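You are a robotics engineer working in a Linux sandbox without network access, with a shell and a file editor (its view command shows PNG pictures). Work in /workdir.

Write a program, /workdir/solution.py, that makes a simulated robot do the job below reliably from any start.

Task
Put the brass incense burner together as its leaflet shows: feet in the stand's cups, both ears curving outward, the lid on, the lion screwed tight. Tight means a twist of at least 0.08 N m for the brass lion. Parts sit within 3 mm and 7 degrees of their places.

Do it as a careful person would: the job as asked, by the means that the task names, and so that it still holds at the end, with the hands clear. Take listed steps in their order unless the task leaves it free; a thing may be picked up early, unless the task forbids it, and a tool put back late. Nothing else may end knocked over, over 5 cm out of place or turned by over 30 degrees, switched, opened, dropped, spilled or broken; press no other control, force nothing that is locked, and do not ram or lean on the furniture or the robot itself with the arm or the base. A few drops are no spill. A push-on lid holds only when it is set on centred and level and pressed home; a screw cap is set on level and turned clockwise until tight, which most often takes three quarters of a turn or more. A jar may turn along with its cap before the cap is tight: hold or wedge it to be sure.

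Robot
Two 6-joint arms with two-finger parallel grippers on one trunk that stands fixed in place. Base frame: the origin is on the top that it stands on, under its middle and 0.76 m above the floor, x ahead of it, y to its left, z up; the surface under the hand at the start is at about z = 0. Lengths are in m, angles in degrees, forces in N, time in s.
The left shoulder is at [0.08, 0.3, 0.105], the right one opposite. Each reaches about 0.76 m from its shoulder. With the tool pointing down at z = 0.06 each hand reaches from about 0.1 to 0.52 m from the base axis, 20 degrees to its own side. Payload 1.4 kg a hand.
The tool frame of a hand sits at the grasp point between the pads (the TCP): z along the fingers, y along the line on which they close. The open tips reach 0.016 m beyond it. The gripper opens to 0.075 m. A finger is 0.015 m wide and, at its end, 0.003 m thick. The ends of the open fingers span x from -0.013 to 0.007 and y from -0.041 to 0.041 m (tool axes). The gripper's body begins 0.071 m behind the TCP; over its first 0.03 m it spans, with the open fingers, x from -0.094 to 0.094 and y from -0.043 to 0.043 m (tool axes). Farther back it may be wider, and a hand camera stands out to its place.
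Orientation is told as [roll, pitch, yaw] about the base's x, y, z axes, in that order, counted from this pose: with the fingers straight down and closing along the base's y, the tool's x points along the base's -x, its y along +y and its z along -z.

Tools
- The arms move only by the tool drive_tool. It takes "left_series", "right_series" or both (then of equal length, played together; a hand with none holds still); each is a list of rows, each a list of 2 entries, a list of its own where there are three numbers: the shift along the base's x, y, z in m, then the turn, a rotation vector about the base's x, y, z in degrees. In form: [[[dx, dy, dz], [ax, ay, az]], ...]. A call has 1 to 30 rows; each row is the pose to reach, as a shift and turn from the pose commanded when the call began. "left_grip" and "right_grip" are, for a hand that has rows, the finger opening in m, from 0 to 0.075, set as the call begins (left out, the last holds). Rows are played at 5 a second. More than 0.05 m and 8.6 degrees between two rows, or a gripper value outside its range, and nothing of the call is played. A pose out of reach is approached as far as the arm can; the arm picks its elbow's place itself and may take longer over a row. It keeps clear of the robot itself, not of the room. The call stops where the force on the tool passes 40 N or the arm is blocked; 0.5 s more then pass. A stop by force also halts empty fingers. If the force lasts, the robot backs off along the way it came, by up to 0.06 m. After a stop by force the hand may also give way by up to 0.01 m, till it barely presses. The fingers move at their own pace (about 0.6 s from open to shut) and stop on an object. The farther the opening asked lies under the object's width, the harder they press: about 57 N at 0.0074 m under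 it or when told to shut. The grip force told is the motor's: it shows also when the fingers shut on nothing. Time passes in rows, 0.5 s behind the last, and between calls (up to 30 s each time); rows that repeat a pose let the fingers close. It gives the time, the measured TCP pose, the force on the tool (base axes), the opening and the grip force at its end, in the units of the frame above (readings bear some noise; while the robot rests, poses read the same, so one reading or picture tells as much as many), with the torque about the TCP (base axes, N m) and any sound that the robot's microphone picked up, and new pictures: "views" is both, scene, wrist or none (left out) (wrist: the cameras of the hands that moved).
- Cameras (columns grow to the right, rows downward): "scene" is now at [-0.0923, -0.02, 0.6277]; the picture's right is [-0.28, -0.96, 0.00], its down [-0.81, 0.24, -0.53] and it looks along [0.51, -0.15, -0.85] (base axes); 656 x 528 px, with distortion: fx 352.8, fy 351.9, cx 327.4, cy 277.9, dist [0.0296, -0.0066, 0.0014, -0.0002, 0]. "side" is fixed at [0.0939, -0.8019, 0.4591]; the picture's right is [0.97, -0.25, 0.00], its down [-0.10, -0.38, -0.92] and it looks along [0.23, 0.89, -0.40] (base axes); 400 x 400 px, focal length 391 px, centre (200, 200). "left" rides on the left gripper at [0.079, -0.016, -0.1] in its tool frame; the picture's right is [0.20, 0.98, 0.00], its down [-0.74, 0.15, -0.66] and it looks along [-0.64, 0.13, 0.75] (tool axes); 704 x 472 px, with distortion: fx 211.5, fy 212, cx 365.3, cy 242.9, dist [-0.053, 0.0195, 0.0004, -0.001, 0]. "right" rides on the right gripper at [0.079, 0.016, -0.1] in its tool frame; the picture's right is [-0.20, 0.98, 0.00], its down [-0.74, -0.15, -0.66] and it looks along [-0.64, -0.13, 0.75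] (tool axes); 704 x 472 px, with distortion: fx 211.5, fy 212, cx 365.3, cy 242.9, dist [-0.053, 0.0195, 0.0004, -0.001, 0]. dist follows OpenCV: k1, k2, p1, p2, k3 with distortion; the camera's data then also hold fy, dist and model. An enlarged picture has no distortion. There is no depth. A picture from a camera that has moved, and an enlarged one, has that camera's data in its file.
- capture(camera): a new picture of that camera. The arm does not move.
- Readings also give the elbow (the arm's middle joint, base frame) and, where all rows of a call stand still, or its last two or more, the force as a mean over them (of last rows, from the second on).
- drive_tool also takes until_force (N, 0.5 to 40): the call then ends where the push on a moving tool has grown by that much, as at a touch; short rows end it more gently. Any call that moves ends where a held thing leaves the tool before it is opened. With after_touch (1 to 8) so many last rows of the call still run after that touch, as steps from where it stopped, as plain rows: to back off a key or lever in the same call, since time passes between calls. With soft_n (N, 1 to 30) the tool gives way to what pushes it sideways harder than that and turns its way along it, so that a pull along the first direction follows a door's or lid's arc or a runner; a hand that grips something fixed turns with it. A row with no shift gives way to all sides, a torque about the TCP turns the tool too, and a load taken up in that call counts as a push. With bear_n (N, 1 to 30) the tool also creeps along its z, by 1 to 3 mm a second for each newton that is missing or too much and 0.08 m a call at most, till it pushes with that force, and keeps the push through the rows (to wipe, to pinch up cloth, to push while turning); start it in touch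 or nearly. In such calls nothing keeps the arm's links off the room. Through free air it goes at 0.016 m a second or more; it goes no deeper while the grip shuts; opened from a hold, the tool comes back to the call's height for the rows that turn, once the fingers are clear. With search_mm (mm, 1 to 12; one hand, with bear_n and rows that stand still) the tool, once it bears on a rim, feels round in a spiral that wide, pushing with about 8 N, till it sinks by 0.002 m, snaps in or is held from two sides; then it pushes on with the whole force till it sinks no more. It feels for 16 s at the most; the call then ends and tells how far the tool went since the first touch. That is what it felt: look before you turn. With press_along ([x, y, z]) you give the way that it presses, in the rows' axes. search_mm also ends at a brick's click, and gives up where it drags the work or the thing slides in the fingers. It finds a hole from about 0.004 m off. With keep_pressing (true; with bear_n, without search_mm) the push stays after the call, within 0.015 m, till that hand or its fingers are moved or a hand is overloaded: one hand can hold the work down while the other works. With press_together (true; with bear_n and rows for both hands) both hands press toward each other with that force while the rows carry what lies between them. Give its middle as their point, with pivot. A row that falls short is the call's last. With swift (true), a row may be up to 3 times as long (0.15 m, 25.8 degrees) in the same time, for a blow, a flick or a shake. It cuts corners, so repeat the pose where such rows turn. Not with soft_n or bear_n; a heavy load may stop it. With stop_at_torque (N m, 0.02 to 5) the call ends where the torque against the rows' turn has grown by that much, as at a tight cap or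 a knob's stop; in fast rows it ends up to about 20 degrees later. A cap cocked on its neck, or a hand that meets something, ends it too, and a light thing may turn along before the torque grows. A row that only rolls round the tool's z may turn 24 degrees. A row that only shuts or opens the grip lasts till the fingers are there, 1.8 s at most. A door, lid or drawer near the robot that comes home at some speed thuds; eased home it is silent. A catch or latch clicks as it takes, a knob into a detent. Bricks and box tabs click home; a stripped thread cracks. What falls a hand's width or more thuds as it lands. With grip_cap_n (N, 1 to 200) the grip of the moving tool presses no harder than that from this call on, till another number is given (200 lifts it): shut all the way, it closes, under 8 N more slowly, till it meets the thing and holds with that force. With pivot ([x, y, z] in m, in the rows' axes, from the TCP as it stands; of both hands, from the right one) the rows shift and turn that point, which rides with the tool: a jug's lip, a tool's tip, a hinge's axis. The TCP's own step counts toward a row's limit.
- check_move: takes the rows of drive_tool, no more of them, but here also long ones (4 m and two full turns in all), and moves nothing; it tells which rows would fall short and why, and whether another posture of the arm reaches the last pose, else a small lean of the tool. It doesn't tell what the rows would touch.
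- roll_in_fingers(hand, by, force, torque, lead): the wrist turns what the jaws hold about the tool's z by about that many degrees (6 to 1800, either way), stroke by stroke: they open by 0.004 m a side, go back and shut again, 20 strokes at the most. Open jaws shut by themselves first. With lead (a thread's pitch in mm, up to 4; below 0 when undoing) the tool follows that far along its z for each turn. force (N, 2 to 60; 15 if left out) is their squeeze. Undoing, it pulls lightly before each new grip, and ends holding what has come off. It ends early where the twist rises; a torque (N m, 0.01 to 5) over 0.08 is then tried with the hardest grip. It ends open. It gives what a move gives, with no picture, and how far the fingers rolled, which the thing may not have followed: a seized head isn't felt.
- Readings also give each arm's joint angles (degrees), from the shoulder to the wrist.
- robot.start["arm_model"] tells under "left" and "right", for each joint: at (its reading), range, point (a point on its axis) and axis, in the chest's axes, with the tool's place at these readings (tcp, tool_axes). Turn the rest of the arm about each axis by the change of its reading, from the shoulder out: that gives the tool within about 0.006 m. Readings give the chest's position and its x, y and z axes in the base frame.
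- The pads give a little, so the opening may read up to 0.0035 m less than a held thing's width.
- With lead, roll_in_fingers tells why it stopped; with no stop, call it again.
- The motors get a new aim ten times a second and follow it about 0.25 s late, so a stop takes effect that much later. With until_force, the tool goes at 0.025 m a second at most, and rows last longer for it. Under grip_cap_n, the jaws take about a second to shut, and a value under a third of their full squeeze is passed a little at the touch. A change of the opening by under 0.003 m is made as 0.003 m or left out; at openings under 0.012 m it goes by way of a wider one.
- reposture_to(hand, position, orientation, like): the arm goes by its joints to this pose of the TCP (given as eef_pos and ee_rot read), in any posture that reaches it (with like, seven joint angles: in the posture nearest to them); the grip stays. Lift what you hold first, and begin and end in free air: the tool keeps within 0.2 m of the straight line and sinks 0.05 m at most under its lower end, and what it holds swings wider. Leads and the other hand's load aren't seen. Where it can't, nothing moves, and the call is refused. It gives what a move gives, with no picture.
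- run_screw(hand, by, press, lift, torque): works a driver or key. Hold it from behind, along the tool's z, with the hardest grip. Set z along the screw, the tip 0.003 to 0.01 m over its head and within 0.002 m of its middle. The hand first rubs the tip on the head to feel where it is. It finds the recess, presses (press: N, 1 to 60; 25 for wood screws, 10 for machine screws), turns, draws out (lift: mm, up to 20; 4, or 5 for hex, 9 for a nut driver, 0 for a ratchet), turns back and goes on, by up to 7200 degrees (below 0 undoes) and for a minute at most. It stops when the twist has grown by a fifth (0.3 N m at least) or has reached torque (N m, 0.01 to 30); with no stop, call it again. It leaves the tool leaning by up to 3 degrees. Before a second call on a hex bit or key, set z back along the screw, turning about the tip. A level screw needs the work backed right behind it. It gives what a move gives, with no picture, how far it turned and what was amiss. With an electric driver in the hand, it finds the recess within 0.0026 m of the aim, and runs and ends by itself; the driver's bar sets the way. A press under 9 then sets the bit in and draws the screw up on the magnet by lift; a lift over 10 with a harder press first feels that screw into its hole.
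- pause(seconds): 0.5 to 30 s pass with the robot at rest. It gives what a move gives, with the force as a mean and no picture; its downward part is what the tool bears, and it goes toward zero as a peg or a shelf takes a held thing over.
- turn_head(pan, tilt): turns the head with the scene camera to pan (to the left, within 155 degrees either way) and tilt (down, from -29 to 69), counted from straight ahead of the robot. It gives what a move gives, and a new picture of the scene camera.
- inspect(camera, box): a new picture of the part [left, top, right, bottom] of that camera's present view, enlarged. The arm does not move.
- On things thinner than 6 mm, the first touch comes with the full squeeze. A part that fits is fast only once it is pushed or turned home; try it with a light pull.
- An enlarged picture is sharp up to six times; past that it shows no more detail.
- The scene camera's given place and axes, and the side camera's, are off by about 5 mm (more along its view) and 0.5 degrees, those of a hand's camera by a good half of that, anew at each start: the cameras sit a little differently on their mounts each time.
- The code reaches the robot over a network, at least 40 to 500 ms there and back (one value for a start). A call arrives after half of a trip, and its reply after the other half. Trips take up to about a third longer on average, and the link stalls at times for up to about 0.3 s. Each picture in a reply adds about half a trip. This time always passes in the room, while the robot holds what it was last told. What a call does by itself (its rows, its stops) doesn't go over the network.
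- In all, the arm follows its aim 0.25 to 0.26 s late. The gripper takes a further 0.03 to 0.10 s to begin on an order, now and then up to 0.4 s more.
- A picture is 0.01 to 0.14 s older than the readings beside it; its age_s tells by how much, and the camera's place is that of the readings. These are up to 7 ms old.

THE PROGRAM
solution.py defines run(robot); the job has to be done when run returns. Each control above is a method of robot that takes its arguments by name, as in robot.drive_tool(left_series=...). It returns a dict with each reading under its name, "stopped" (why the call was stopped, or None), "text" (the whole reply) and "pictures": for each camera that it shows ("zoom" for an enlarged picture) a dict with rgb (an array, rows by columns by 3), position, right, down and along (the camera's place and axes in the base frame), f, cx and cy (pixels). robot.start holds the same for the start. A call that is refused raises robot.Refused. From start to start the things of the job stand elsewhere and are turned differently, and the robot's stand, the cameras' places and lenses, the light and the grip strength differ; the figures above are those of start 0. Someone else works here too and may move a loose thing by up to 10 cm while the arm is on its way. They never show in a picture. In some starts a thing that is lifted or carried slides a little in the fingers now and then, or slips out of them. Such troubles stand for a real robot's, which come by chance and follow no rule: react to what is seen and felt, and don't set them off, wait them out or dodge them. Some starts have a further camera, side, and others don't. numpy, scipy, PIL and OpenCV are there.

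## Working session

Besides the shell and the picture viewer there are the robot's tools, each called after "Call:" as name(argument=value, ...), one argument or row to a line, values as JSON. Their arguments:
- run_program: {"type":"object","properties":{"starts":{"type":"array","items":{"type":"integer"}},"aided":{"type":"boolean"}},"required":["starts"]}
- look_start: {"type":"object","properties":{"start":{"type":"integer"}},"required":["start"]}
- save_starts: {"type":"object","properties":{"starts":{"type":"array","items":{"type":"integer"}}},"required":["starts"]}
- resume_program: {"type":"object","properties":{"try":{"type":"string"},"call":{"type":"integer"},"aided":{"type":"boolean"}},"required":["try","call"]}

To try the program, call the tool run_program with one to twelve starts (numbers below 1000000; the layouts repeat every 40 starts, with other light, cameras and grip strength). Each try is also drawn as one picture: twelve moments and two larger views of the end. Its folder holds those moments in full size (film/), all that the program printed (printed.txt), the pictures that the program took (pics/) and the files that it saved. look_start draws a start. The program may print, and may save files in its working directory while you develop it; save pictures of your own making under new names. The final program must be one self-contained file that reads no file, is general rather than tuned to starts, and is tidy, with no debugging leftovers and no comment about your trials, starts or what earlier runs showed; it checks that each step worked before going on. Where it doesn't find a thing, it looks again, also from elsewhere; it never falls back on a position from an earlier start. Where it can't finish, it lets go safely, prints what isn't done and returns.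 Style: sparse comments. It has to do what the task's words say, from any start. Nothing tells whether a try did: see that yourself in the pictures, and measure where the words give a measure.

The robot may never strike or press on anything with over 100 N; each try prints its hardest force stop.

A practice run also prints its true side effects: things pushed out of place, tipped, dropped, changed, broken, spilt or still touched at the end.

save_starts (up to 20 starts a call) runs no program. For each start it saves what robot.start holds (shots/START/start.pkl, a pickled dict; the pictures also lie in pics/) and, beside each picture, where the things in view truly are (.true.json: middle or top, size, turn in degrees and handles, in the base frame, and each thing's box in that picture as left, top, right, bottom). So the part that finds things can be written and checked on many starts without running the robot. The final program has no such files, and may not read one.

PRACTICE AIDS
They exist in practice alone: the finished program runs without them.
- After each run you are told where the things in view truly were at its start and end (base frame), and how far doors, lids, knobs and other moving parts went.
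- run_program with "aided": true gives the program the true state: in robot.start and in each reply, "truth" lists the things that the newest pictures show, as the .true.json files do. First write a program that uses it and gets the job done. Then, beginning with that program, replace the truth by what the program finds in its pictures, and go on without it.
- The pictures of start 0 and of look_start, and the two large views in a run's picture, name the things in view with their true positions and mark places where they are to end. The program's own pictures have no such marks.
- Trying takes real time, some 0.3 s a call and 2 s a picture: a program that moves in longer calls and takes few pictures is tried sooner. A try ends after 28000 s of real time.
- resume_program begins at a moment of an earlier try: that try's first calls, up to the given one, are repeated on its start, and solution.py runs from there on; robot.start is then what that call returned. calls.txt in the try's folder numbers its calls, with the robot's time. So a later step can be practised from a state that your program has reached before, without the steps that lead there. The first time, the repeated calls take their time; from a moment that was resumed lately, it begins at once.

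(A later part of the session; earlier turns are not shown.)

```bash
cd /workdir/dev && cat src/55_paths.py src/60_plan.py
```

```text
# ---------------------------------------------------------------- moving among things

POST = Shape([rod([0, 0, 0], [0, 0, 600], 48), rod([0, 0, 0], [0, 0, 30], 66)], spacing=8)
ARM_FOOT = Shape([rod([0, 0, 0], [0, 0, 130], 55),
                  capped([oblong(0, 0, 0, 38, 102), oblong(0, 0, 10, 38, 102), oblong(0, 0, 70, 38, 40)])], spacing=8)
APPROACH, HOVER = 0.06, 0.04


def backed(hand, way, lift=0.5):
    """The hand drawn back, and somewhat up, from a grip."""
    return shifted(hand, way * unit(lift * EZ - hand[..., :3, 2]))


def distance(bodies, centres, radii, far):
    """The least distance of sets of balls from some bodies, up to far."""
    points, sizes = centres.reshape(-1, 3), np.broadcast_to(radii, centres.shape[:-1]).ravel()
    least = np.full(len(points), far)
    for body in bodies:
        local, shape = apply(inv(body.T), points), body.shape
        near = (np.abs(local - shape.middle) - shape.half).max(1) < sizes + far
        for tree, group in zip(shape.trees, (near & (sizes < 0.005), near & (sizes >= 0.005))):
            if group.any():
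                found = tree.query(local[group], distance_upper_bound=sizes[group].max() + far)[0]
                least[group] = np.minimum(least[group], found - sizes[group])
    return least.reshape(centres.shape[:-1]).min(-1)


def apart(centres, radii, others, other_radii):
    """The least distance of sets of balls from one other set."""
    gaps = (cdist(centres.reshape(-1, 3), others.reshape(-1, 3)) - other_radii).min(1)
    return (gaps.reshape(centres.shape[:-1]) - radii).min(-1)


class Cell(Table):
    """The table with the two arms that move over it."""

    def __init__(self, robot):
        super().__init__(robot)
        self.fixtures = [Body(np.eye(4), POST), *(Body(pose([*arm.chain.base[:2], 0]), ARM_FOOT) for arm in self.arms)]

    def obstacles(self, *but):
        held = [arm.held for arm in self.arms]
        things = [*self.placed(), self.leaflet] if self.leaflet else []
        return [body for body in things if body not in but and body not in held] + self.fixtures

    def other(self, arm):
        return self.arms[arm is self.arms[0]]

    def clearance(self, arm, path, gap, bodies):
        """How near the arm and its load come to the table, the bodies or the other arm, at each posture of a path."""
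        other, (centres, radii) = self.other(arm), arm.volume(path, gap)
        return np.min([distance(bodies, centres, radii, 0.03), (centres[..., 2] - radii).min(1),
                       apart(centres, radii, *other.volume([other.q], other.gap))], 0)

    def routes(self, arm, goal):
        yield []
        ends = [arm.true(q) for q in (arm.q, goal)]
        for reach in (1, 0.36, 0.27):
            for height in (0.08, 0.12, 0.16, 0.2, 0.24, 0.28):
                stops = []
                for T in ends:
                    out = T[:3, 3] - [*arm.chain.base[:2], T[2, 3]]
                    inward = out * min(reach / np.linalg.norm(out) - 1, 0)
                    stops.append(arm.eased(shifted(T, inward + EZ * max(height - T[2, 3], 0))))
                if not np.isnan(stops).any() and height > min(T[2, 3] for T in ends):
                    yield stops
        high = [arm.tucked(arm.bearing(apply(T, arm.chain.wrist))) for T in ends]
        lifted = [arm.eased(shifted(T, 0.07 * EZ)) for T in ends]
        yield high
        if not np.isnan(lifted).any():
            yield [lifted[0], *high, lifted[1]]

    def travel(self, arm, goal, gap=None):
        """Takes the first route to these joint angles that keeps clear of everything."""
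        if np.isnan(goal).any():
            raise Trouble("a pose is out of reach")
        arm.expect()
        bodies, width, pace = self.obstacles(), max(arm.gap, gap or 0), 0.6 if arm.held else 1
        ends = np.array([arm.chain.fk(q)[:3, 3] for q in (arm.q, goal)])
        at_ends, best = self.clearance(arm, [arm.q, goal], width, bodies), (-0.012, None)
        level = arm.held is self.bowl and np.linalg.norm(arm.leaning(goal)) < 15 * DEG
        for stops in self.routes(arm, goal):
            path = []
            for a, b in zip([arm.q, *stops], [*stops, goal]):
                length = np.linalg.norm(arm.chain.fk(a)[:3, 3] - arm.chain.fk(b)[:3, 3])
                path += between(a, b, int(max(length / 0.025, np.abs(a - b).max() / (5 * DEG)) / pace) + 1)
            path = arm.levelled(path) if level else path
            away = np.linalg.norm(np.array([arm.chain.fk(q)[:3, 3] for q in path])[:, None] - ends, axis=2)
            needed = np.minimum((at_ends + 0.1 * away - MM).min(1), 0.02)
            worst = (self.clearance(arm, path, width, bodies) - needed).min()
            if level:
                worst = min(worst, 0.005 * (15 * DEG - max(np.linalg.norm(arm.leaning(q)) for q in path)))
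            best = max(best, (worst, path), key=first)
            if worst >= 0:
                break
        if best[1] is None:
            raise Trouble("no clear way for the arm")
        arm.follow(best[1], grip=gap)
        if np.abs(arm.q - goal).max() > 5 * DEG:
            arm.resync()
            raise Trouble(f"the {arm.side} arm did not get there")

    def line(self, arm, T, step):
        """The postures that move the hand straight to a pose, or None if the joints do not allow it."""
        start = arm.true(arm.q)
        way = offset(T, start)
        n = int(max(np.linalg.norm(way[:3]) / step, np.linalg.norm(way[3:]) / (4 * DEG))) + 1
        path = [arm.joints_for(nudge(start, way * k / n)) for k in range(1, n + 1)]
        return path if (arm.chain.room(np.array(path)) >= min(arm.chain.room(arm.q), 0)).all() else None

    def slide(self, arm, T, step=0.006, **options):
        path = self.line(arm, T, step)
        if not path:
            raise Trouble("a pose is out of reach")
        arm.follow(path, **options)
        return path[-1]

    def back_off(self, arm):
        """Draws the hand out of where it is, by the way that leaves the most room."""
        arm.expect()
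        hand, bodies = arm.true(arm.q), self.obstacles()
        for way in (HOVER, HOVER / 2) if arm.held else (APPROACH, APPROACH / 2):
            ends = [shifted(hand, way * EZ)] if arm.held else [backed(hand, way, lift) for lift in (0.5, 0, 2)]
            paths = list(filter(None, (self.line(arm, T, 0.006) for T in ends)))
            if paths:
                return arm.follow(max(paths, key=lambda path: np.minimum(
                    self.clearance(arm, path, arm.gap, bodies), 0.008).mean()), learn=False)

    def park(self, *arms):
        for arm in arms:
            if np.abs(arm.q - arm.parking).max() > 5 * DEG:
                self.travel(arm, arm.parking)

    def search(self, wanted):
        """Looks for parts with the hands' cameras, from several places, till they are found."""
        if not wanted:
            return
        place = wanted[0].last_place if wanted[0].T is None else wanted[0].middle
        arms = sorted(self.arms, key=lambda arm: (bool(arm.held), -arm.outward * place[1]))
        for (swing, radius), arm in itertools.product(((0, 0.2), (-0.6, 0.3), (0.6, 0.3)), arms):
            if all(part.sure for part in wanted):
                break
            bearing = np.clip(arm.bearing(place), -65 * DEG, 65 * DEG) + swing * arm.outward
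            spot = [*arm.chain.base[:2] + radius * np.array([np.cos(bearing), np.sin(bearing)]), 0.22]
            with contextlib.suppress(Trouble):
                self.travel(arm, arm.eased(heading_pose(spot, np.arctan2(*(place - spot)[1::-1]), 10 * DEG)))
                arm.expect()
                for name, camera in ((arm.side, arm.camera), ("scene", self.camera)):
                    missing = [part for part in wanted if not part.sure]
                    if view := missing and self.wide_view(name, camera):
                        self.find(view, missing)
            self.park(arm)

    def calibrate(self, arm):
        """Finds the hand's camera against the fingers, then the hand against the table."""
        bearing = np.clip(arm.bearing(self.stand.T[:3, 3]) + 0.2 * np.sin(2 * arm.misses), -70 * DEG, 70 * DEG)
        for swing, radius, height, tilt in ((0, 0.2, 0.22, 20), (-0.45, 0.24, 0.2, 25)):
            self.travel(arm, arm.tucked(bearing - swing * arm.outward, radius, height, tilt), OPEN)
            arm.expect()
            if not swing:
                fingers = Body(np.eye(4), fingers_shape(arm.gap / MM))
                camera = Body(arm.camera.mount, None, doubt(3.5, 3.5, 0.05, 0.05))
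                view = self.zoom(arm.side, arm.camera, apply(arm.hand.T, fingers.shape.cloud[
                    fingers.shape.cloud[:, 2] > -0.03] * 1.2))
                view.body, view.mount = camera, np.eye(4)
                if max(fit([view], [fingers], [camera], [Body(np.eye(4), PALM)], (7, 4, 2, 1)).values()) > 0.3:
                    arm.camera.mount = camera.T
            self.look(arm, [*self.burner(), *(p for p in (self.bowl, self.lid) if self.loose(p) and p.sure)])
        arm.calibrated = True


# ---------------------------------------------------------------- choosing grips

# A grip's fields hold one grip or a whole stack of them.
Grip = collections.namedtuple("Grip", "hand width opening cost")
# A move ends on a seat, or in the other hand with the grip taken, or else on the table.
Move = collections.namedtuple("Move", "cost arm grip target seat taken", defaults=(None, None))
NO_WAY = np.inf, 0, 0, 0
# How far the fingers may point up a part's own axis: as a rule, and at the most.
STEEPNESS = {"bowl": (-0.6, 0.45), "lid": (-0.4, 0.8), "lion": (0.2, 0.6), "ear": (0.8, 0.8)}


def pinches(kind):
    """Where a part can be pinched: spot, closing axis, width, opening, how far up the pads it goes, cost."""
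    if kind == "ear":
        flats = ((0, 9, 0), (1.1, 25, 7.4), (5.1, 40, 23.5), (13.2, 52.5, 42))
        return ([((18, 0, 58), EY, 30, 50, 7, 0), ((20.5, 0, 56.8), EY, 30, 50, 10.5, 0.6), ((0, 0, 9), EY, 18, 40, 9, 1)]
                + [((x, 0, z), rot(EY * lean * DEG) @ EX, 11, 36, 10, 1) for x, z, lean in flats])
    rings = {"bowl": [(98.5, 58, 75, 7, 0)], "lid": [(38, 21.6, 44, 8.5, 0), (7.5, 68, 75, 10, 4)],
             "lion": [(9.5, 23, 56, 10, 0.8), (4, 23, 56, 7.5, 0), (4, 23, 36, 10, 1.5)]}
    found = [((0, 0, height), rot(EZ * turn * DEG) @ EX, *rest)
             for height, *rest in rings[kind] for turn in range(0, 180, 12)]
    if kind == "lion":
        found += [((0, -5, 23.5), EZ, 47, 64, 9, 2), ((0, 0, 31), EY, 41, 58, 9, 4), ((0, -6, 35.5), EX, 24, 40, 8, 3)]
    return found


@functools.cache
def grips_of(kind):
    """The poses, in a part's frame, at which the fingers shut on it at a pinch and nowhere else."""
    cloud, found = thinned(SHAPES[kind].cloud, SHAPES[kind].radius / 18), []
    for spot, axis, width, opening, depth, cost in pinches(kind):
        for y, tilt in itertools.product((unit(axis), -unit(axis)), range(-180, 180, 8)):
            z = rot(y * tilt * DEG) @ unit(y * y[2] - EZ)
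            usual, steepest = STEEPNESS[kind]
            if z[2] > steepest:
                continue
            axes = np.c_[np.cross(y, z), y, z]
            hand = pose((spot - axes @ [1, 0, depth]) * MM, axes)
            x, side, deep = apply(inv(hand), cloud).T / MM
            far, inner, _ = finger_section(deep)
            jut = np.where((deep < 16) & (x < 6.3) & (x > far), np.abs(side) - inner - width / 2, 0).max()
            if jut < {"ear": 3 if width == 11 else 1.3, "lion": 1.9}.get(kind, 1.3) and deep.min() > -50:
                odd = 5 * (z[2] > usual) + 3 * (kind == "bowl" and axes[2, 0] > 0.25)
                found.append((hand, width * MM, opening * MM, cost + odd + max(jut - 1.3, 0)))
    return Grip(*map(np.array, zip(*found)))


def some(grips, index):
    return Grip(*(field[index] for field in grips))


def nearest_grip(kind, hand):
    hands = grips_of(kind).hand
    return int(np.argmin(np.linalg.norm(apply(hands, PAD + 0.02 * np.eye(3)) - apply(hand, PAD + 0.02 * np.eye(3)),
                                        axis=2).sum(1)))


class Stage:
    """Poses of a part, and what it costs each arm to take it up or set it down there with each grip."""

    def __init__(self, arms, part, grips, poses, bodies, costs=0, lift=0.5):
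        self.arms, self.part, self.grips, self.bodies, self.lift = arms, part, grips, bodies, lift
        self.poses, self.checked = np.array(poses), set()
        self.costs = np.full((len(arms), len(poses), len(grips.hand)), np.inf)
        k, n = np.nonzero(self.poses[:, 2, :3] @ grips.hand[:, :3, 2].T < 0.2)
        hands = self.poses[k] @ grips.hand[n]
        for a, arm in enumerate(arms):
            usual = arm.eased(heading_pose([*self.poses[0, :2, 3], 0.1], arm.bearing(self.poses[0, :3, 3]), 20 * DEG))
            to_readings = np.eye(4) if np.isnan(usual).any() else arm.chain.fk(usual) @ inv(arm.true(usual))
            ways = [hands, backed(hands, APPROACH, lift), shifted(hands, HOVER * EZ)][:3 if lift else 2]
            self.costs[a, k, n] = np.max([arm.strain(arm.chain.ik(to_readings @ T)) for T in ways], 0)
        self.costs += np.reshape(costs, (-1, 1))

    def check(self, k):
        """Adds the cost of coming near things at one of the poses."""
        self.checked.add(k)
        itself = [Body(self.poses[k], self.part.shape)]
        for a, arm in enumerate(self.arms):
            n = np.flatnonzero(np.isfinite(self.costs[a, k]))
            hands, openings = self.poses[k] @ self.grips.hand[n], self.grips.opening[n]
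            spare = np.full(len(n), 0.015)
            for back, up in ((0, 0), (0.015, 0), (0.035, 0), (APPROACH, 0), (0, HOVER if self.lift else 0)):
                live = spare > 0.002
                T = shifted(backed(hands[live], back, self.lift), up * EZ)
                centres = arm.bulk(np.nan_to_num(arm.chain.ik(T)), T, openings[live])
                gaps = [spare[live], distance(self.bodies, centres, arm.radii, 0.02) - 0.1 * (back + up),
                        (centres[..., 2] - arm.radii + 0.01 * (arm.radii < 0.003) * (centres[..., 2] > 0.003)).min(1)]
                if not up:
                    gaps.append(4 * distance(itself, centres, arm.radii, 0.004))
                spare[live] = np.min(gaps, 0)
            self.costs[a, k, n] += np.where(spare > 0.002, (np.maximum(0.012 - spare, 0) / 0.005) ** 2, np.inf)


def cheapest(stages):
    """The cheapest way through these stages: its cost, and its first leg's arm, grip and end pose by number."""
    grips = stages[0].grips
    for _ in range(120):
        ahead, choices = np.zeros(len(stages[-1].poses)), []
        for here, there in reversed(list(zip(stages, stages[1:]))):
            arrive = there.costs + ahead[:, None]
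            total = np.moveaxis(here.costs + arrive.min(1)[:, None] + grips.cost, 1, 0).reshape(len(here.poses), -1)
            ahead = total.min(1)
            choices.insert(0, (total.argmin(1), arrive.argmin(1)))
        visits, holds = [int(ahead.argmin())], []
        if np.isinf(ahead[visits[0]]):
            break
        for hold, onward in choices:
            holds.append(divmod(hold[visits[-1]], len(grips.hand)))
            visits.append(int(onward[holds[-1]]))
        unchecked = [(stage, k) for stage, k in zip(stages, visits) if k not in stage.checked]
        if not unchecked:
            return ahead[visits[0]], *holds[0], visits[1]
        Stage.check(*min(unchecked, key=lambda visit: len(visit[0].poses)))
    return NO_WAY
```

```bash
cd /workdir/dev && cat src/65_steps.py src/70_handle.py
```

```text
# ---------------------------------------------------------------- planning the assembly

AIR = np.array([pose(place, axes) for place in itertools.product((0.3, 0.21, 0.39), (0, -0.12, 0.12), (0.19, 0.28))
                for axes in Rotation.random(400, int(1000 * sum(place))).as_matrix()])
HANDOVER, SET_DOWN, AWKWARD = 3, 5, 11
# One part's turn: the seats that it may take, where they lie, and the things that are in the way by then.
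Step = collections.namedtuple("Step", "part seats goals bodies")


class Planner(Cell):
    """Works out how each part gets to its seat: in one grip, by way of the other hand, or by way of the table."""

    def __init__(self, robot):
        super().__init__(robot)
        self.shunned = {part: np.zeros((2, len(grips_of(part.kind).hand))) for part in self.pieces}

    def on_the_table(self, places):
        """Which places lie well among the things that stand on the table, and so are safe from its edges."""
        things = [apply(body.T, body.shape.hull) for body in self.obstacles(self.leaflet)]
        walls = ConvexHull(np.vstack([*things, apply(self.leaflet.T, [0.21 * EX, -0.21 * EX])])[:, :2]).equations
        return (places @ walls[:, :2].T + walls[:, 2]).max(1) < -0.03

    def spots(self, part, count=10):
        """Bare places on the table with room round them, well spread."""
        places = self.chart.places[::5, ::5].reshape(-1, 2)
        own = np.linalg.norm(self.chart.places - part.middle[:2], axis=2) < part.shape.radius + 0.01
        bare = cv2.blur((self.chart.bare | own).astype(np.float32), (41, 41))[::5, ::5].ravel() > 0.85
        others = np.vstack([apply(body.T, body.shape.sparse)[:, :2] for body in self.obstacles(part)])
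        space = np.minimum(cKDTree(others).query(places)[0] - part.shape.radius,
                           np.linalg.norm(places - self.stand.T[:2, 3], axis=1) - 0.13)
        space[~bare | ~self.on_the_table(places) | (places[:, 0] < 0.13)] = 0
        chosen = []
        while len(chosen) < count and space.max() > 0.015:
            chosen.append((places[space.argmax()], space.max()))
            space[np.linalg.norm(places - chosen[-1][0], axis=1) < 0.06] = 0
        return chosen

    def stage(self, part, poses, bodies, costs=0):
        stage = Stage(self.arms, part, grips_of(part.kind), poses, bodies, costs)
        stage.costs += self.shunned[part][:, None]
        return stage

    def shun(self, part, move):
        """Makes grips like one that has failed dearer."""
        alike = np.einsum("nij,ij->n", grips_of(part.kind).hand[:, :3, :3], move.grip.hand[:3, :3]) > 2.8
        costs = self.shunned[part][self.arms.index(move.arm)]
        costs[alike] = 2 * costs[alike] + 0.5

    def on_table(self, part, bodies):
        """The stage of being set down on a free spot, or None."""
        rests = RESTS[part.kind][:{"ear": 4, "lion": 3}.get(part.kind, 1 if part.T[2, 2] > 0 else 2)]
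        stops = [(resting(part.kind, down, xy, yaw * DEG), SET_DOWN + max(0.05 - space, 0) / 0.02)
                 for xy, space in self.spots(part) for down in rests for yaw in range(0, 360, 24)]
        if stops:
            return self.stage(part, [T for T, _ in stops], bodies, [cost / 2 for _, cost in stops])

    def at_start(self, part, bodies):
        """The stage of being taken up, or of being in a hand already."""
        stage, arm = self.stage(part, [part.T], bodies), self.holder(part)
        if arm:
            stage.checked.add(0)
            stage.costs[:] = np.inf
            stage.costs[self.arms.index(arm), 0, nearest_grip(part.kind, inv(arm.hold))] = 0
        return stage

    def passing(self):
        """What it costs to pass an ear between the hands, for each grip of the left and each grip of the right."""
        grips, (left, right) = grips_of("ear"), self.arms
        low = apply(grips.hand, PAD[None])[:, 0, 2] < 0.032
        hands = np.stack([backed(grips.hand, way, 0) for way in (0, 0.04)], 1)
        ours, theirs = (arm.gripper(hands, grips.opening[:, None])[:, :, ::2] for arm in self.arms)
        radii = left.balls[::2, 3]
        crowding, reach = np.full((2, len(low), len(low)), np.inf)
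        for n in range(len(low)):
            m = np.flatnonzero(grips.width > 0.025 if low[n] else low & (grips.width[n] > 0.025))
            gap = apart(theirs[m], radii, ours[n], np.tile(radii, 2)).min(1)
            crowding[n, m] = np.where(gap > 0.01, np.maximum(0.022 - gap, 0) / 0.006, np.inf)
        for poses in np.split(AIR, 18):
            costs = Stage(self.arms, self.ears[0], grips, poses, [], poses[:, 2, 3], 0).costs
            for n, column in enumerate(costs[0].T):
                k = np.isfinite(column)
                reach[n] = np.minimum(reach[n], (column[k, None] + costs[1, k]).min(0, initial=np.inf))
        return HANDOVER + np.array([reach + crowding, (reach + crowding).T])

    def at_goal(self, step):
        """The stage of being seated, at once (direct) or, for an ear, after passing from hand to hand."""
        stage = self.stage(step.part, step.goals, step.bodies)
        stage.direct = stage.costs
        if step.part.kind == "ear":
            stage.check(0)
            for _ in range(2):
                stage.passed = self.passing + (stage.costs[::-1] + stage.grips.cost)
                stage.costs = np.minimum(stage.direct, stage.passed.min(2)[:, None])
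        return stage

    def meeting(self, part, a, n, m):
        """A pose in the air at which arm a can pass a part from grip n to the other arm's grip m, or None."""
        grips = some(grips_of(part.kind), [m, n] if a else [n, m])
        air = Stage(self.arms, part, grips, AIR, self.obstacles(part), AIR[:, 2, 3], 0)
        for _ in range(150):
            total = air.costs[0, :, 0] + air.costs[1, :, 1]
            k = total.argmin()
            if np.isinf(total[k]):
                break
            if k not in air.checked:
                air.check(k)
                continue
            postures = [arm.joints_for(AIR[k] @ hand) for arm, hand in zip(self.arms, grips.hand)]
            if all(arm.chain.room(q) > 2 * DEG for arm, q in zip(self.arms, postures)):
                bulks = [arm.bulk(q, AIR[k] @ hand, OPEN) for arm, q, hand in zip(self.arms, postures, grips.hand)]
                radii, links = self.arms[0].radii, slice(-len(LINK_BALLS), None)
                if min(apart(one[links], radii[links], two, radii) for one, two in (bulks, bulks[::-1])) > 0.02:
                    return AIR[k]
            air.costs[0, k] = np.inf

    def estimate(self, step, detour=np.inf):
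        """The cost of a step, given a flat price for going by way of the table."""
        end = self.at_goal(step)
        cost = np.inf if step.part.T is None else cheapest([self.at_start(step.part, step.bodies), end])[0]
        return min(cost, detour + min(end.direct.min(), detour))

    def straight(self, step):
        """The best move toward a part's seat that does not set it down, or None."""
        start, end = self.at_start(step.part, step.bodies), self.at_goal(step)
        for _ in range(20):
            cost, a, n, k = cheapest([start, end])
            move = Move(cost, self.arms[a], some(start.grips, n), step.goals[k], step.seats[k])
            if np.isinf(cost) or end.costs[a, k, n] == end.direct[a, k, n]:
                return move if np.isfinite(cost) else None
            m = end.passed[a, n].argmin()
            place = self.meeting(step.part, a, n, m)
            if place is not None:
                return move._replace(target=place, seat=None, taken=some(start.grips, m))
            end.passed[a, n, m] = np.inf
            end.costs[a, k, n] = min(end.direct[a, k, n], end.passed[a, n].min())

    def detour(self, step):
        """The best move that sets a part down where it is easier to seat from when its turn comes, or None."""
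        start = self.at_start(step.part, self.obstacles(step.part))
        table, end = self.on_table(step.part, [*start.bodies, *step.bodies]), self.at_goal(step)
        for stages in ([start, table, end], [start, table, table, end]) if table else ():
            cost, a, n, k = cheapest(stages)
            if np.isfinite(cost):
                return Move(cost, self.arms[a], some(start.grips, n), table.poses[k])

    def rehearse(self, order):
        """The steps of seating parts in this order, given as pairs of a part and its seats."""
        then, steps = {}, []
        for part, seats in order:
            carrier = then.get(self.carrier_of(part), self.carrier_of(part))
            bodies = [*self.obstacles(part, *then), *then.values()]
            steps.append(Step(part, seats, [carrier.T @ seat for seat in seats], bodies))
            then[part] = Body(steps[-1].goals[0], part.shape)
        return steps

    def schedule(self):
        """The steps that are left, with the bowl turned and the ears shared out in the easiest way."""
        def urgency(ear):
            return self.loose(ear), ear.T is None

        ears = sorted((ear for ear in self.ears if not ear.home), key=urgency)
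        turns = list(itertools.permutations(ears)) if len(set(map(urgency, ears))) == 1 else [ears]
        sockets = [seat for seat in SEATS["ear"] if not any(ear.home and ear.seat is seat for ear in self.ears)]
        bowls = [[]] if self.bowl.home else [[(self.bowl, [seat])] for seat in SEATS["bowl"]]
        options = [bowl + [(ear, [seat]) for ear, seat in zip(turn, seats)]
                   for bowl in bowls for turn in turns for seats in itertools.permutations(sockets)]
        best = min(options, key=lambda order: len(options) > 1 and sum(
            self.estimate(step, 14) for step in self.rehearse(order)))
        return self.rehearse(best + [(part, SEATS[part.kind]) for part in (self.lid, self.lion) if not part.home])

    def choose(self, steps):
        """The next part to move and how, if there is a way. One that the growing burner would shut in goes first."""
        due, *later = steps
        for step in steps:
            arm = self.holder(step.part)
            if arm and arm.misses > 2:
                return step.part, self.put_away(step.part)
            if arm and step is not due:
                return step.part, self.detour(step) or self.put_away(step.part)
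        for step in later if self.loose(due.part) else []:
            part = step.part
            if part.sure and part.detours < 2 and np.linalg.norm(part.middle[:2] - self.stand.T[:2, 3]) < 0.2:
                cost = self.estimate(step)
                move = self.detour(step) if cost > AWKWARD else None
                if move and move.cost < cost:
                    return part, move
        moves = [self.straight(due)]
        if due.part.detours < 6 and (not moves[0] or moves[0].cost > AWKWARD):
            moves.append(self.detour(due))
        if not any(moves):
            return self.make_room(due.part)
        return due.part, min(filter(None, moves), key=first)

    def put_away(self, part):
        """The best move that sets a part down on any free spot, if need be just as it hangs in the hand."""
        start, arm = self.at_start(part, self.obstacles(part)), self.holder(part)
        table = self.on_table(part, start.bodies)
        cost, a, n, k = cheapest([start, table]) if table else NO_WAY
        if np.isfinite(cost):
            return Move(cost, self.arms[a], some(start.grips, n), table.poses[k])
        for xy, _ in self.spots(part) if arm else []:
            q = arm.eased(heading_pose([*xy, 0.08], arm.bearing(xy), 15 * DEG))
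            if not np.isnan(q).any():
                centres, radii = arm.volume([q], OPEN)
                lowest = (centres[0, :, 2] - radii).min()
                return Move(0, arm, arm.grip, shifted(arm.true(q) @ arm.hold, (0.005 - lowest) * EZ))

    def make_room(self, part):
        """For a part that cannot get to its seat: moves a loose neighbour away, or else the part itself."""
        others = [p for p in self.pieces if p is not part and p.sure and self.loose(p) and not p.detours
                  and np.linalg.norm(p.middle - part.middle) < 0.14 and not self.holder(part)]
        for mover in [*sorted(others, key=lambda p: np.linalg.norm(p.middle - part.middle)), part]:
            if move := self.put_away(mover):
                return mover, move
        return part, None

    def righting(self):
        """A move that takes the toppled bowl by the neck and lifts it till it hangs, or None."""
        bowl = self.bowl
        start = self.at_start(bowl, self.obstacles(bowl))
        start.check(0)
        hands = bowl.T @ start.grips.hand
        slopes = np.abs(hands[:, 2, 1])
        costs = np.where(slopes < 0.55, start.costs[:, 0] + 15 * slopes, np.inf)
        hanging = [*apply(bowl.T, 0.035 * EZ)[:2], apply(bowl.T, bowl.shape.hull)[:, 2].min() + 0.125]
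        for a, n in sorted(np.argwhere(np.isfinite(costs)), key=lambda index: costs[tuple(index)]):
            for angle in sorted(range(-48, 49, 12), key=abs):
                T = pivoted(hands[n], angle * DEG)
                T = shifted(T, hanging - apply(T, PAD))
                if T[2, 2] < -0.65 and np.isfinite(self.arms[a].strain(self.arms[a].joints_for(T))):
                    return Move(costs[a, n], self.arms[a], some(start.grips, n), T)

    def shoving(self, part):
        """The best way to push a part toward open table with the shut fingertips: arm, pose of the hand and push."""
        bodies, cloud, options = self.obstacles(part), apply(part.T, part.shape.sparse), []
        itself, cramped = [Body(part.T, part.shape)], distance(bodies, cloud[None], 0, 0.06)[0]
        for way in (rot(EZ * turn * DEG) @ EX for turn in range(0, 360, 20)):
            space = distance(bodies, cloud + np.multiply.outer([0.015, 0.03, 0.05], way)[:, None], 0, 0.06)
            end = part.middle + 0.05 * way
            if space.min() < min(cramped, 0.004) or not self.on_the_table(end[None, :2])[0]:
                continue
            tip = [*(part.middle + way * (((cloud - part.middle) @ way).min() - 0.012))[:2], 0.008]
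            appeal = 100 * space[-1] - 20 * np.linalg.norm(end[:2] - [0.27, np.sign(end[1]) * 0.15])
            for arm in self.arms:
                hands = np.array([heading_pose(tip, arm.bearing(tip) + swing * DEG, tilt * DEG) @ turned(roll)
                                  @ pose(-FINGERTIP) for swing in range(-80, 81, 20) for tilt in range(5, 66, 15)
                                  for roll in (-60, 0, 60)])
                ways = np.stack([backed(hands, APPROACH), backed(hands, 0.025), hands,
                                 shifted(hands, 0.03 * way), shifted(hands, 0.06 * way)], 1)
                strain = arm.strain(arm.chain.ik(ways)).max(1)
                ways, strain = ways[np.isfinite(strain)], strain[np.isfinite(strain)]
                if len(ways):
                    centres = arm.bulk(arm.chain.ik(ways), ways, 0.002)
                    spare = np.min([distance(bodies, centres, arm.radii, 0.012).min(1),
                                    distance(itself, centres[:, :3], arm.radii, 0.012).min(1),
                                    (centres[..., 2] - arm.radii).min((1, 2)) + 0.004], 0)
                    scores = np.where(spare > 0.003, appeal - strain + 300 * spare, -np.inf)
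                    options.append((scores.max(), arm, ways[scores.argmax(), 2], 0.06 * way))
        score, *shove = max(options, key=first, default=[-np.inf])
        if np.isinf(score):
            raise Trouble(f"there is no way to move the {part.kind}")
        return shove


# ---------------------------------------------------------------- taking and setting down

# How deep each part goes into its seat, its weight, the grip on it, and the height of the end that goes in first.
DEPTH = {"bowl": 0.008, "ear": 0.017, "lid": 0.007, "lion": 0.0045}
WEIGHT = {"bowl": 4.0, "ear": 0.7, "lid": 0.8, "lion": 0.7}
SQUEEZE = {"bowl": 40, "ear": 200, "lid": 25, "lion": 25}
TIP = {"bowl": 0, "ear": -0.017, "lid": 0, "lion": 0}


def rocked(T, angle):
    """Poses that rock a part about its own x and y."""
    turns = np.arange(9) * np.pi / 4 if angle else [0]
    return [T @ pose(axes=rot(angle * np.array([np.sin(t), np.sin(2 * t), 0]))) for t in turns]


class Hands(Planner):
    """Takes parts up, passes them on and sets them down."""

    def beside(self, part):
        """A part, and what is near enough to be measured with it."""
        if part.carrier or part is self.stand:
            return [part, *(p for p in self.burner() if p is not part)]
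        in_block = self.loose(part) and self.block.sure and np.linalg.norm(self.block.middle - part.middle) < 0.07
        return [part, self.block] if in_block else [part]

    def approach(self, arm, part, grip, lift=0.5):
        """Brings the open fingers to just short of a grip, by sight."""
        self.travel(arm, arm.joints_for(backed(part.T @ grip.hand, APPROACH, lift)), grip.opening)
        self.look(arm, self.beside(part), [part] if part.carrier else None)
        self.slide(arm, backed(part.T @ grip.hand, 0.025, lift))
        self.look(arm, self.beside(part), [part] if part.carrier else None)

    def grasp(self, arm, part, grip, squeeze=None):
        arm.settle(self.slide(arm, part.T @ grip.hand, 0.004), PAD, 1.2 * MM, 4)
        arm.set_grip(0, grip_cap_n=squeeze or SQUEEZE[part.kind])
        if not -0.005 < arm.gap - grip.width < 0.004:
            raise Trouble(f"the fingers missed the {part.kind}")
        part.unseat()
        part.astray = False
        arm.held, arm.hold, arm.grip = part, inv(grip.hand), grip
        arm.weight, arm.weight_at = WEIGHT[part.kind], apply(arm.hold, part.shape.middle)

    def release(self, arm):
        arm.expect()
        arm.held, arm.weight = None, 0
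        arm.play([arm.q + arm.lead(arm.q)] * 2)
        arm.set_grip(arm.opening)
        self.back_off(arm)

    def carry(self, arm, poses):
        """Leads the load through some poses."""
        path = [arm.joints_for(T @ inv(arm.hold)) for T in poses]
        if (arm.chain.room(np.array(path)) < -DEG).any():
            raise Trouble("a pose is out of reach")
        arm.follow(path, learn=False)

    def draw_out(self, arm, ear, in_block):
        """Works an ear up out of its socket in small steps, and rocks it if the block comes along."""
        upright = pose(ear.T[:3, 3], rot(EZ * yaw_of(ear.T)))
        for rock in (0, 2.5 * DEG, 5 * DEG):
            for height in np.arange(0, 0.022, 0.003):
                tenon = shifted(upright, (height - 0.01) * EZ)
                self.carry(arm, [T @ pose(0.01 * EZ) for T in rocked(tenon, rock)])
            if not in_block:
                return
            with contextlib.suppress(Trouble):
                return self.look(arm, [self.block], grip=doubt(1.5, 1.5, 3, 3))
            self.slide(arm, upright @ inv(arm.hold), 0.003, learn=False)
        self.release(arm)
        raise Trouble("the ear sticks in the block")

    def pick(self, arm, part, grip):
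        self.approach(arm, part, grip)
        if part.carrier and part.sit():
            return self.back_off(arm)
        in_block = self.block in self.beside(part)
        self.grasp(arm, part, grip)
        if part.kind == "ear" and part.T[2, 2] > 0.9:
            self.draw_out(arm, part, in_block)
        self.slide(arm, shifted(part.T @ grip.hand, (0.02 if part.T[2, 2] > 0.9 and part.kind == "ear" else HOVER) * EZ),
                   0.004, learn=False)
        self.look(arm, [], grip=doubt(1.5, 1.5, 3, 3))

    def stand_up(self, arm, grip, hanging):
        """Lifts the toppled bowl in so light a grip that it swings upright."""
        self.approach(arm, self.bowl, grip)
        self.grasp(arm, self.bowl, grip, 12)
        self.slide(arm, hanging, 0.004, learn=False)
        arm.set_grip(0, grip_cap_n=SQUEEZE["bowl"])
        arm.hold = max((pivoted(np.eye(4), angle * DEG) @ arm.hold for angle in range(0, 360, 3)),
                       key=lambda hold: (hanging @ hold)[2, 2])
        arm.weight_at = apply(arm.hold, self.bowl.shape.middle)
        self.look(arm, [], grip=doubt(2, 2, 6, 6))

    def shove(self, part, arm, hand, push):
        grip = Grip(inv(part.T) @ hand, 0, 0.002, 0)
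        self.approach(arm, part, grip)
        start = shifted(hand, (part.T @ grip.hand - hand)[:3, 3] * [1, 1, 0])
        arm.settle(self.slide(arm, start, 0.004), FINGERTIP, 1.5 * MM, 3)
        self.slide(arm, shifted(start, push), 0.004, learn=False)
        part.T, part.sure, part.astray, part.last_place = None, False, True, part.middle + push
        self.back_off(arm)

    def hand_over(self, giver, place, grip):
        part, taker = giver.held, self.other(giver)
        self.travel(giver, giver.joints_for(place @ inv(giver.hold)))
        self.look(giver, [])
        self.approach(taker, part, grip, 0)
        self.grasp(taker, part, grip)
        self.release(giver)
        self.park(giver)
        self.look(taker, [], grip=doubt(1.5, 1.5, 3, 3))

    def put_down(self, arm, place):
        part = arm.held
        self.travel(arm, arm.joints_for(shifted(place, HOVER * EZ) @ inv(arm.hold)))
        for height in (0.012, 0.004):
            if arm.misses < 3:
                self.look(arm, [])
            self.slide(arm, shifted(place, height * EZ) @ inv(arm.hold), 0.004)
        self.slide(arm, shifted(place, -0.003 * EZ) @ inv(arm.hold), 0.002, learn=False)
        self.release(arm)
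        part.T, part.sure = place, False
        part.detours += 1

    def watch(self, arm, carrier):
        """Measures the load against its carrier."""
        self.look(arm, self.beside(carrier), [arm.held, carrier])

    def align(self, arm, carrier, seat, height):
        """Holds the load this high over its seat, by sight."""
        part, tip = arm.held, TIP[arm.held.kind] * EZ
        for _ in range(5):
            self.watch(arm, carrier)
            goal = shifted(carrier.T @ seat, height * EZ)
            miss, turn = apply(goal, tip) - apply(part.T, tip), np.linalg.norm(offset(goal, part.T)[3:])
            if np.hypot(*miss[:2]) < 0.8 * MM and abs(miss[2]) < 2 * MM and turn < 1.5 * DEG:
                return
            if np.linalg.norm(miss) > 3 * MM:
                self.slide(arm, goal @ inv(arm.hold))
            arm.settle(arm.joints_for(goal @ inv(arm.hold)), apply(arm.hold, tip), 0.6 * MM, 4)

    def lower(self, arm, carrier, seat):
        """Lowers the load into its seat, and rocks it where it sticks on the way. Tells whether it went in."""
        part, depth = arm.held, DEPTH[arm.held.kind]
        for height in (*np.arange(depth, 0, -0.004), 0, -0.002, -0.004):
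            self.slide(arm, shifted(carrier.T @ seat, height * EZ) @ inv(arm.hold), 0.002, learn=False)
        for rock in (2 * DEG, 4 * DEG, 0):
            self.watch(arm, carrier)
            left = offset(part.T, carrier.T @ seat)[2]
            if left < 1.5 * MM or left > depth - 2.5 * MM or not rock:
                return left < 1.5 * MM
            self.carry(arm, rocked(shifted(carrier.T @ seat, -0.004 * EZ), rock))

    def seat(self, arm, seat):
        part, carrier = arm.held, self.carrier_of(arm.held)
        self.travel(arm, arm.joints_for(shifted(carrier.T @ seat, HOVER * EZ) @ inv(arm.hold)))
        for _ in range(3):
            self.align(arm, carrier, seat, DEPTH[part.kind] + 0.005)
            if self.lower(arm, carrier, seat):
                break
        else:
            raise Trouble(f"the {part.kind} does not go into its place")
        part.carrier, part.seat = carrier, seat
        self.release(arm)
        self.look(arm, self.beside(part), [part, carrier])
        if not part.sit():
            raise Trouble(f"the {part.kind} did not stay in its place")
```

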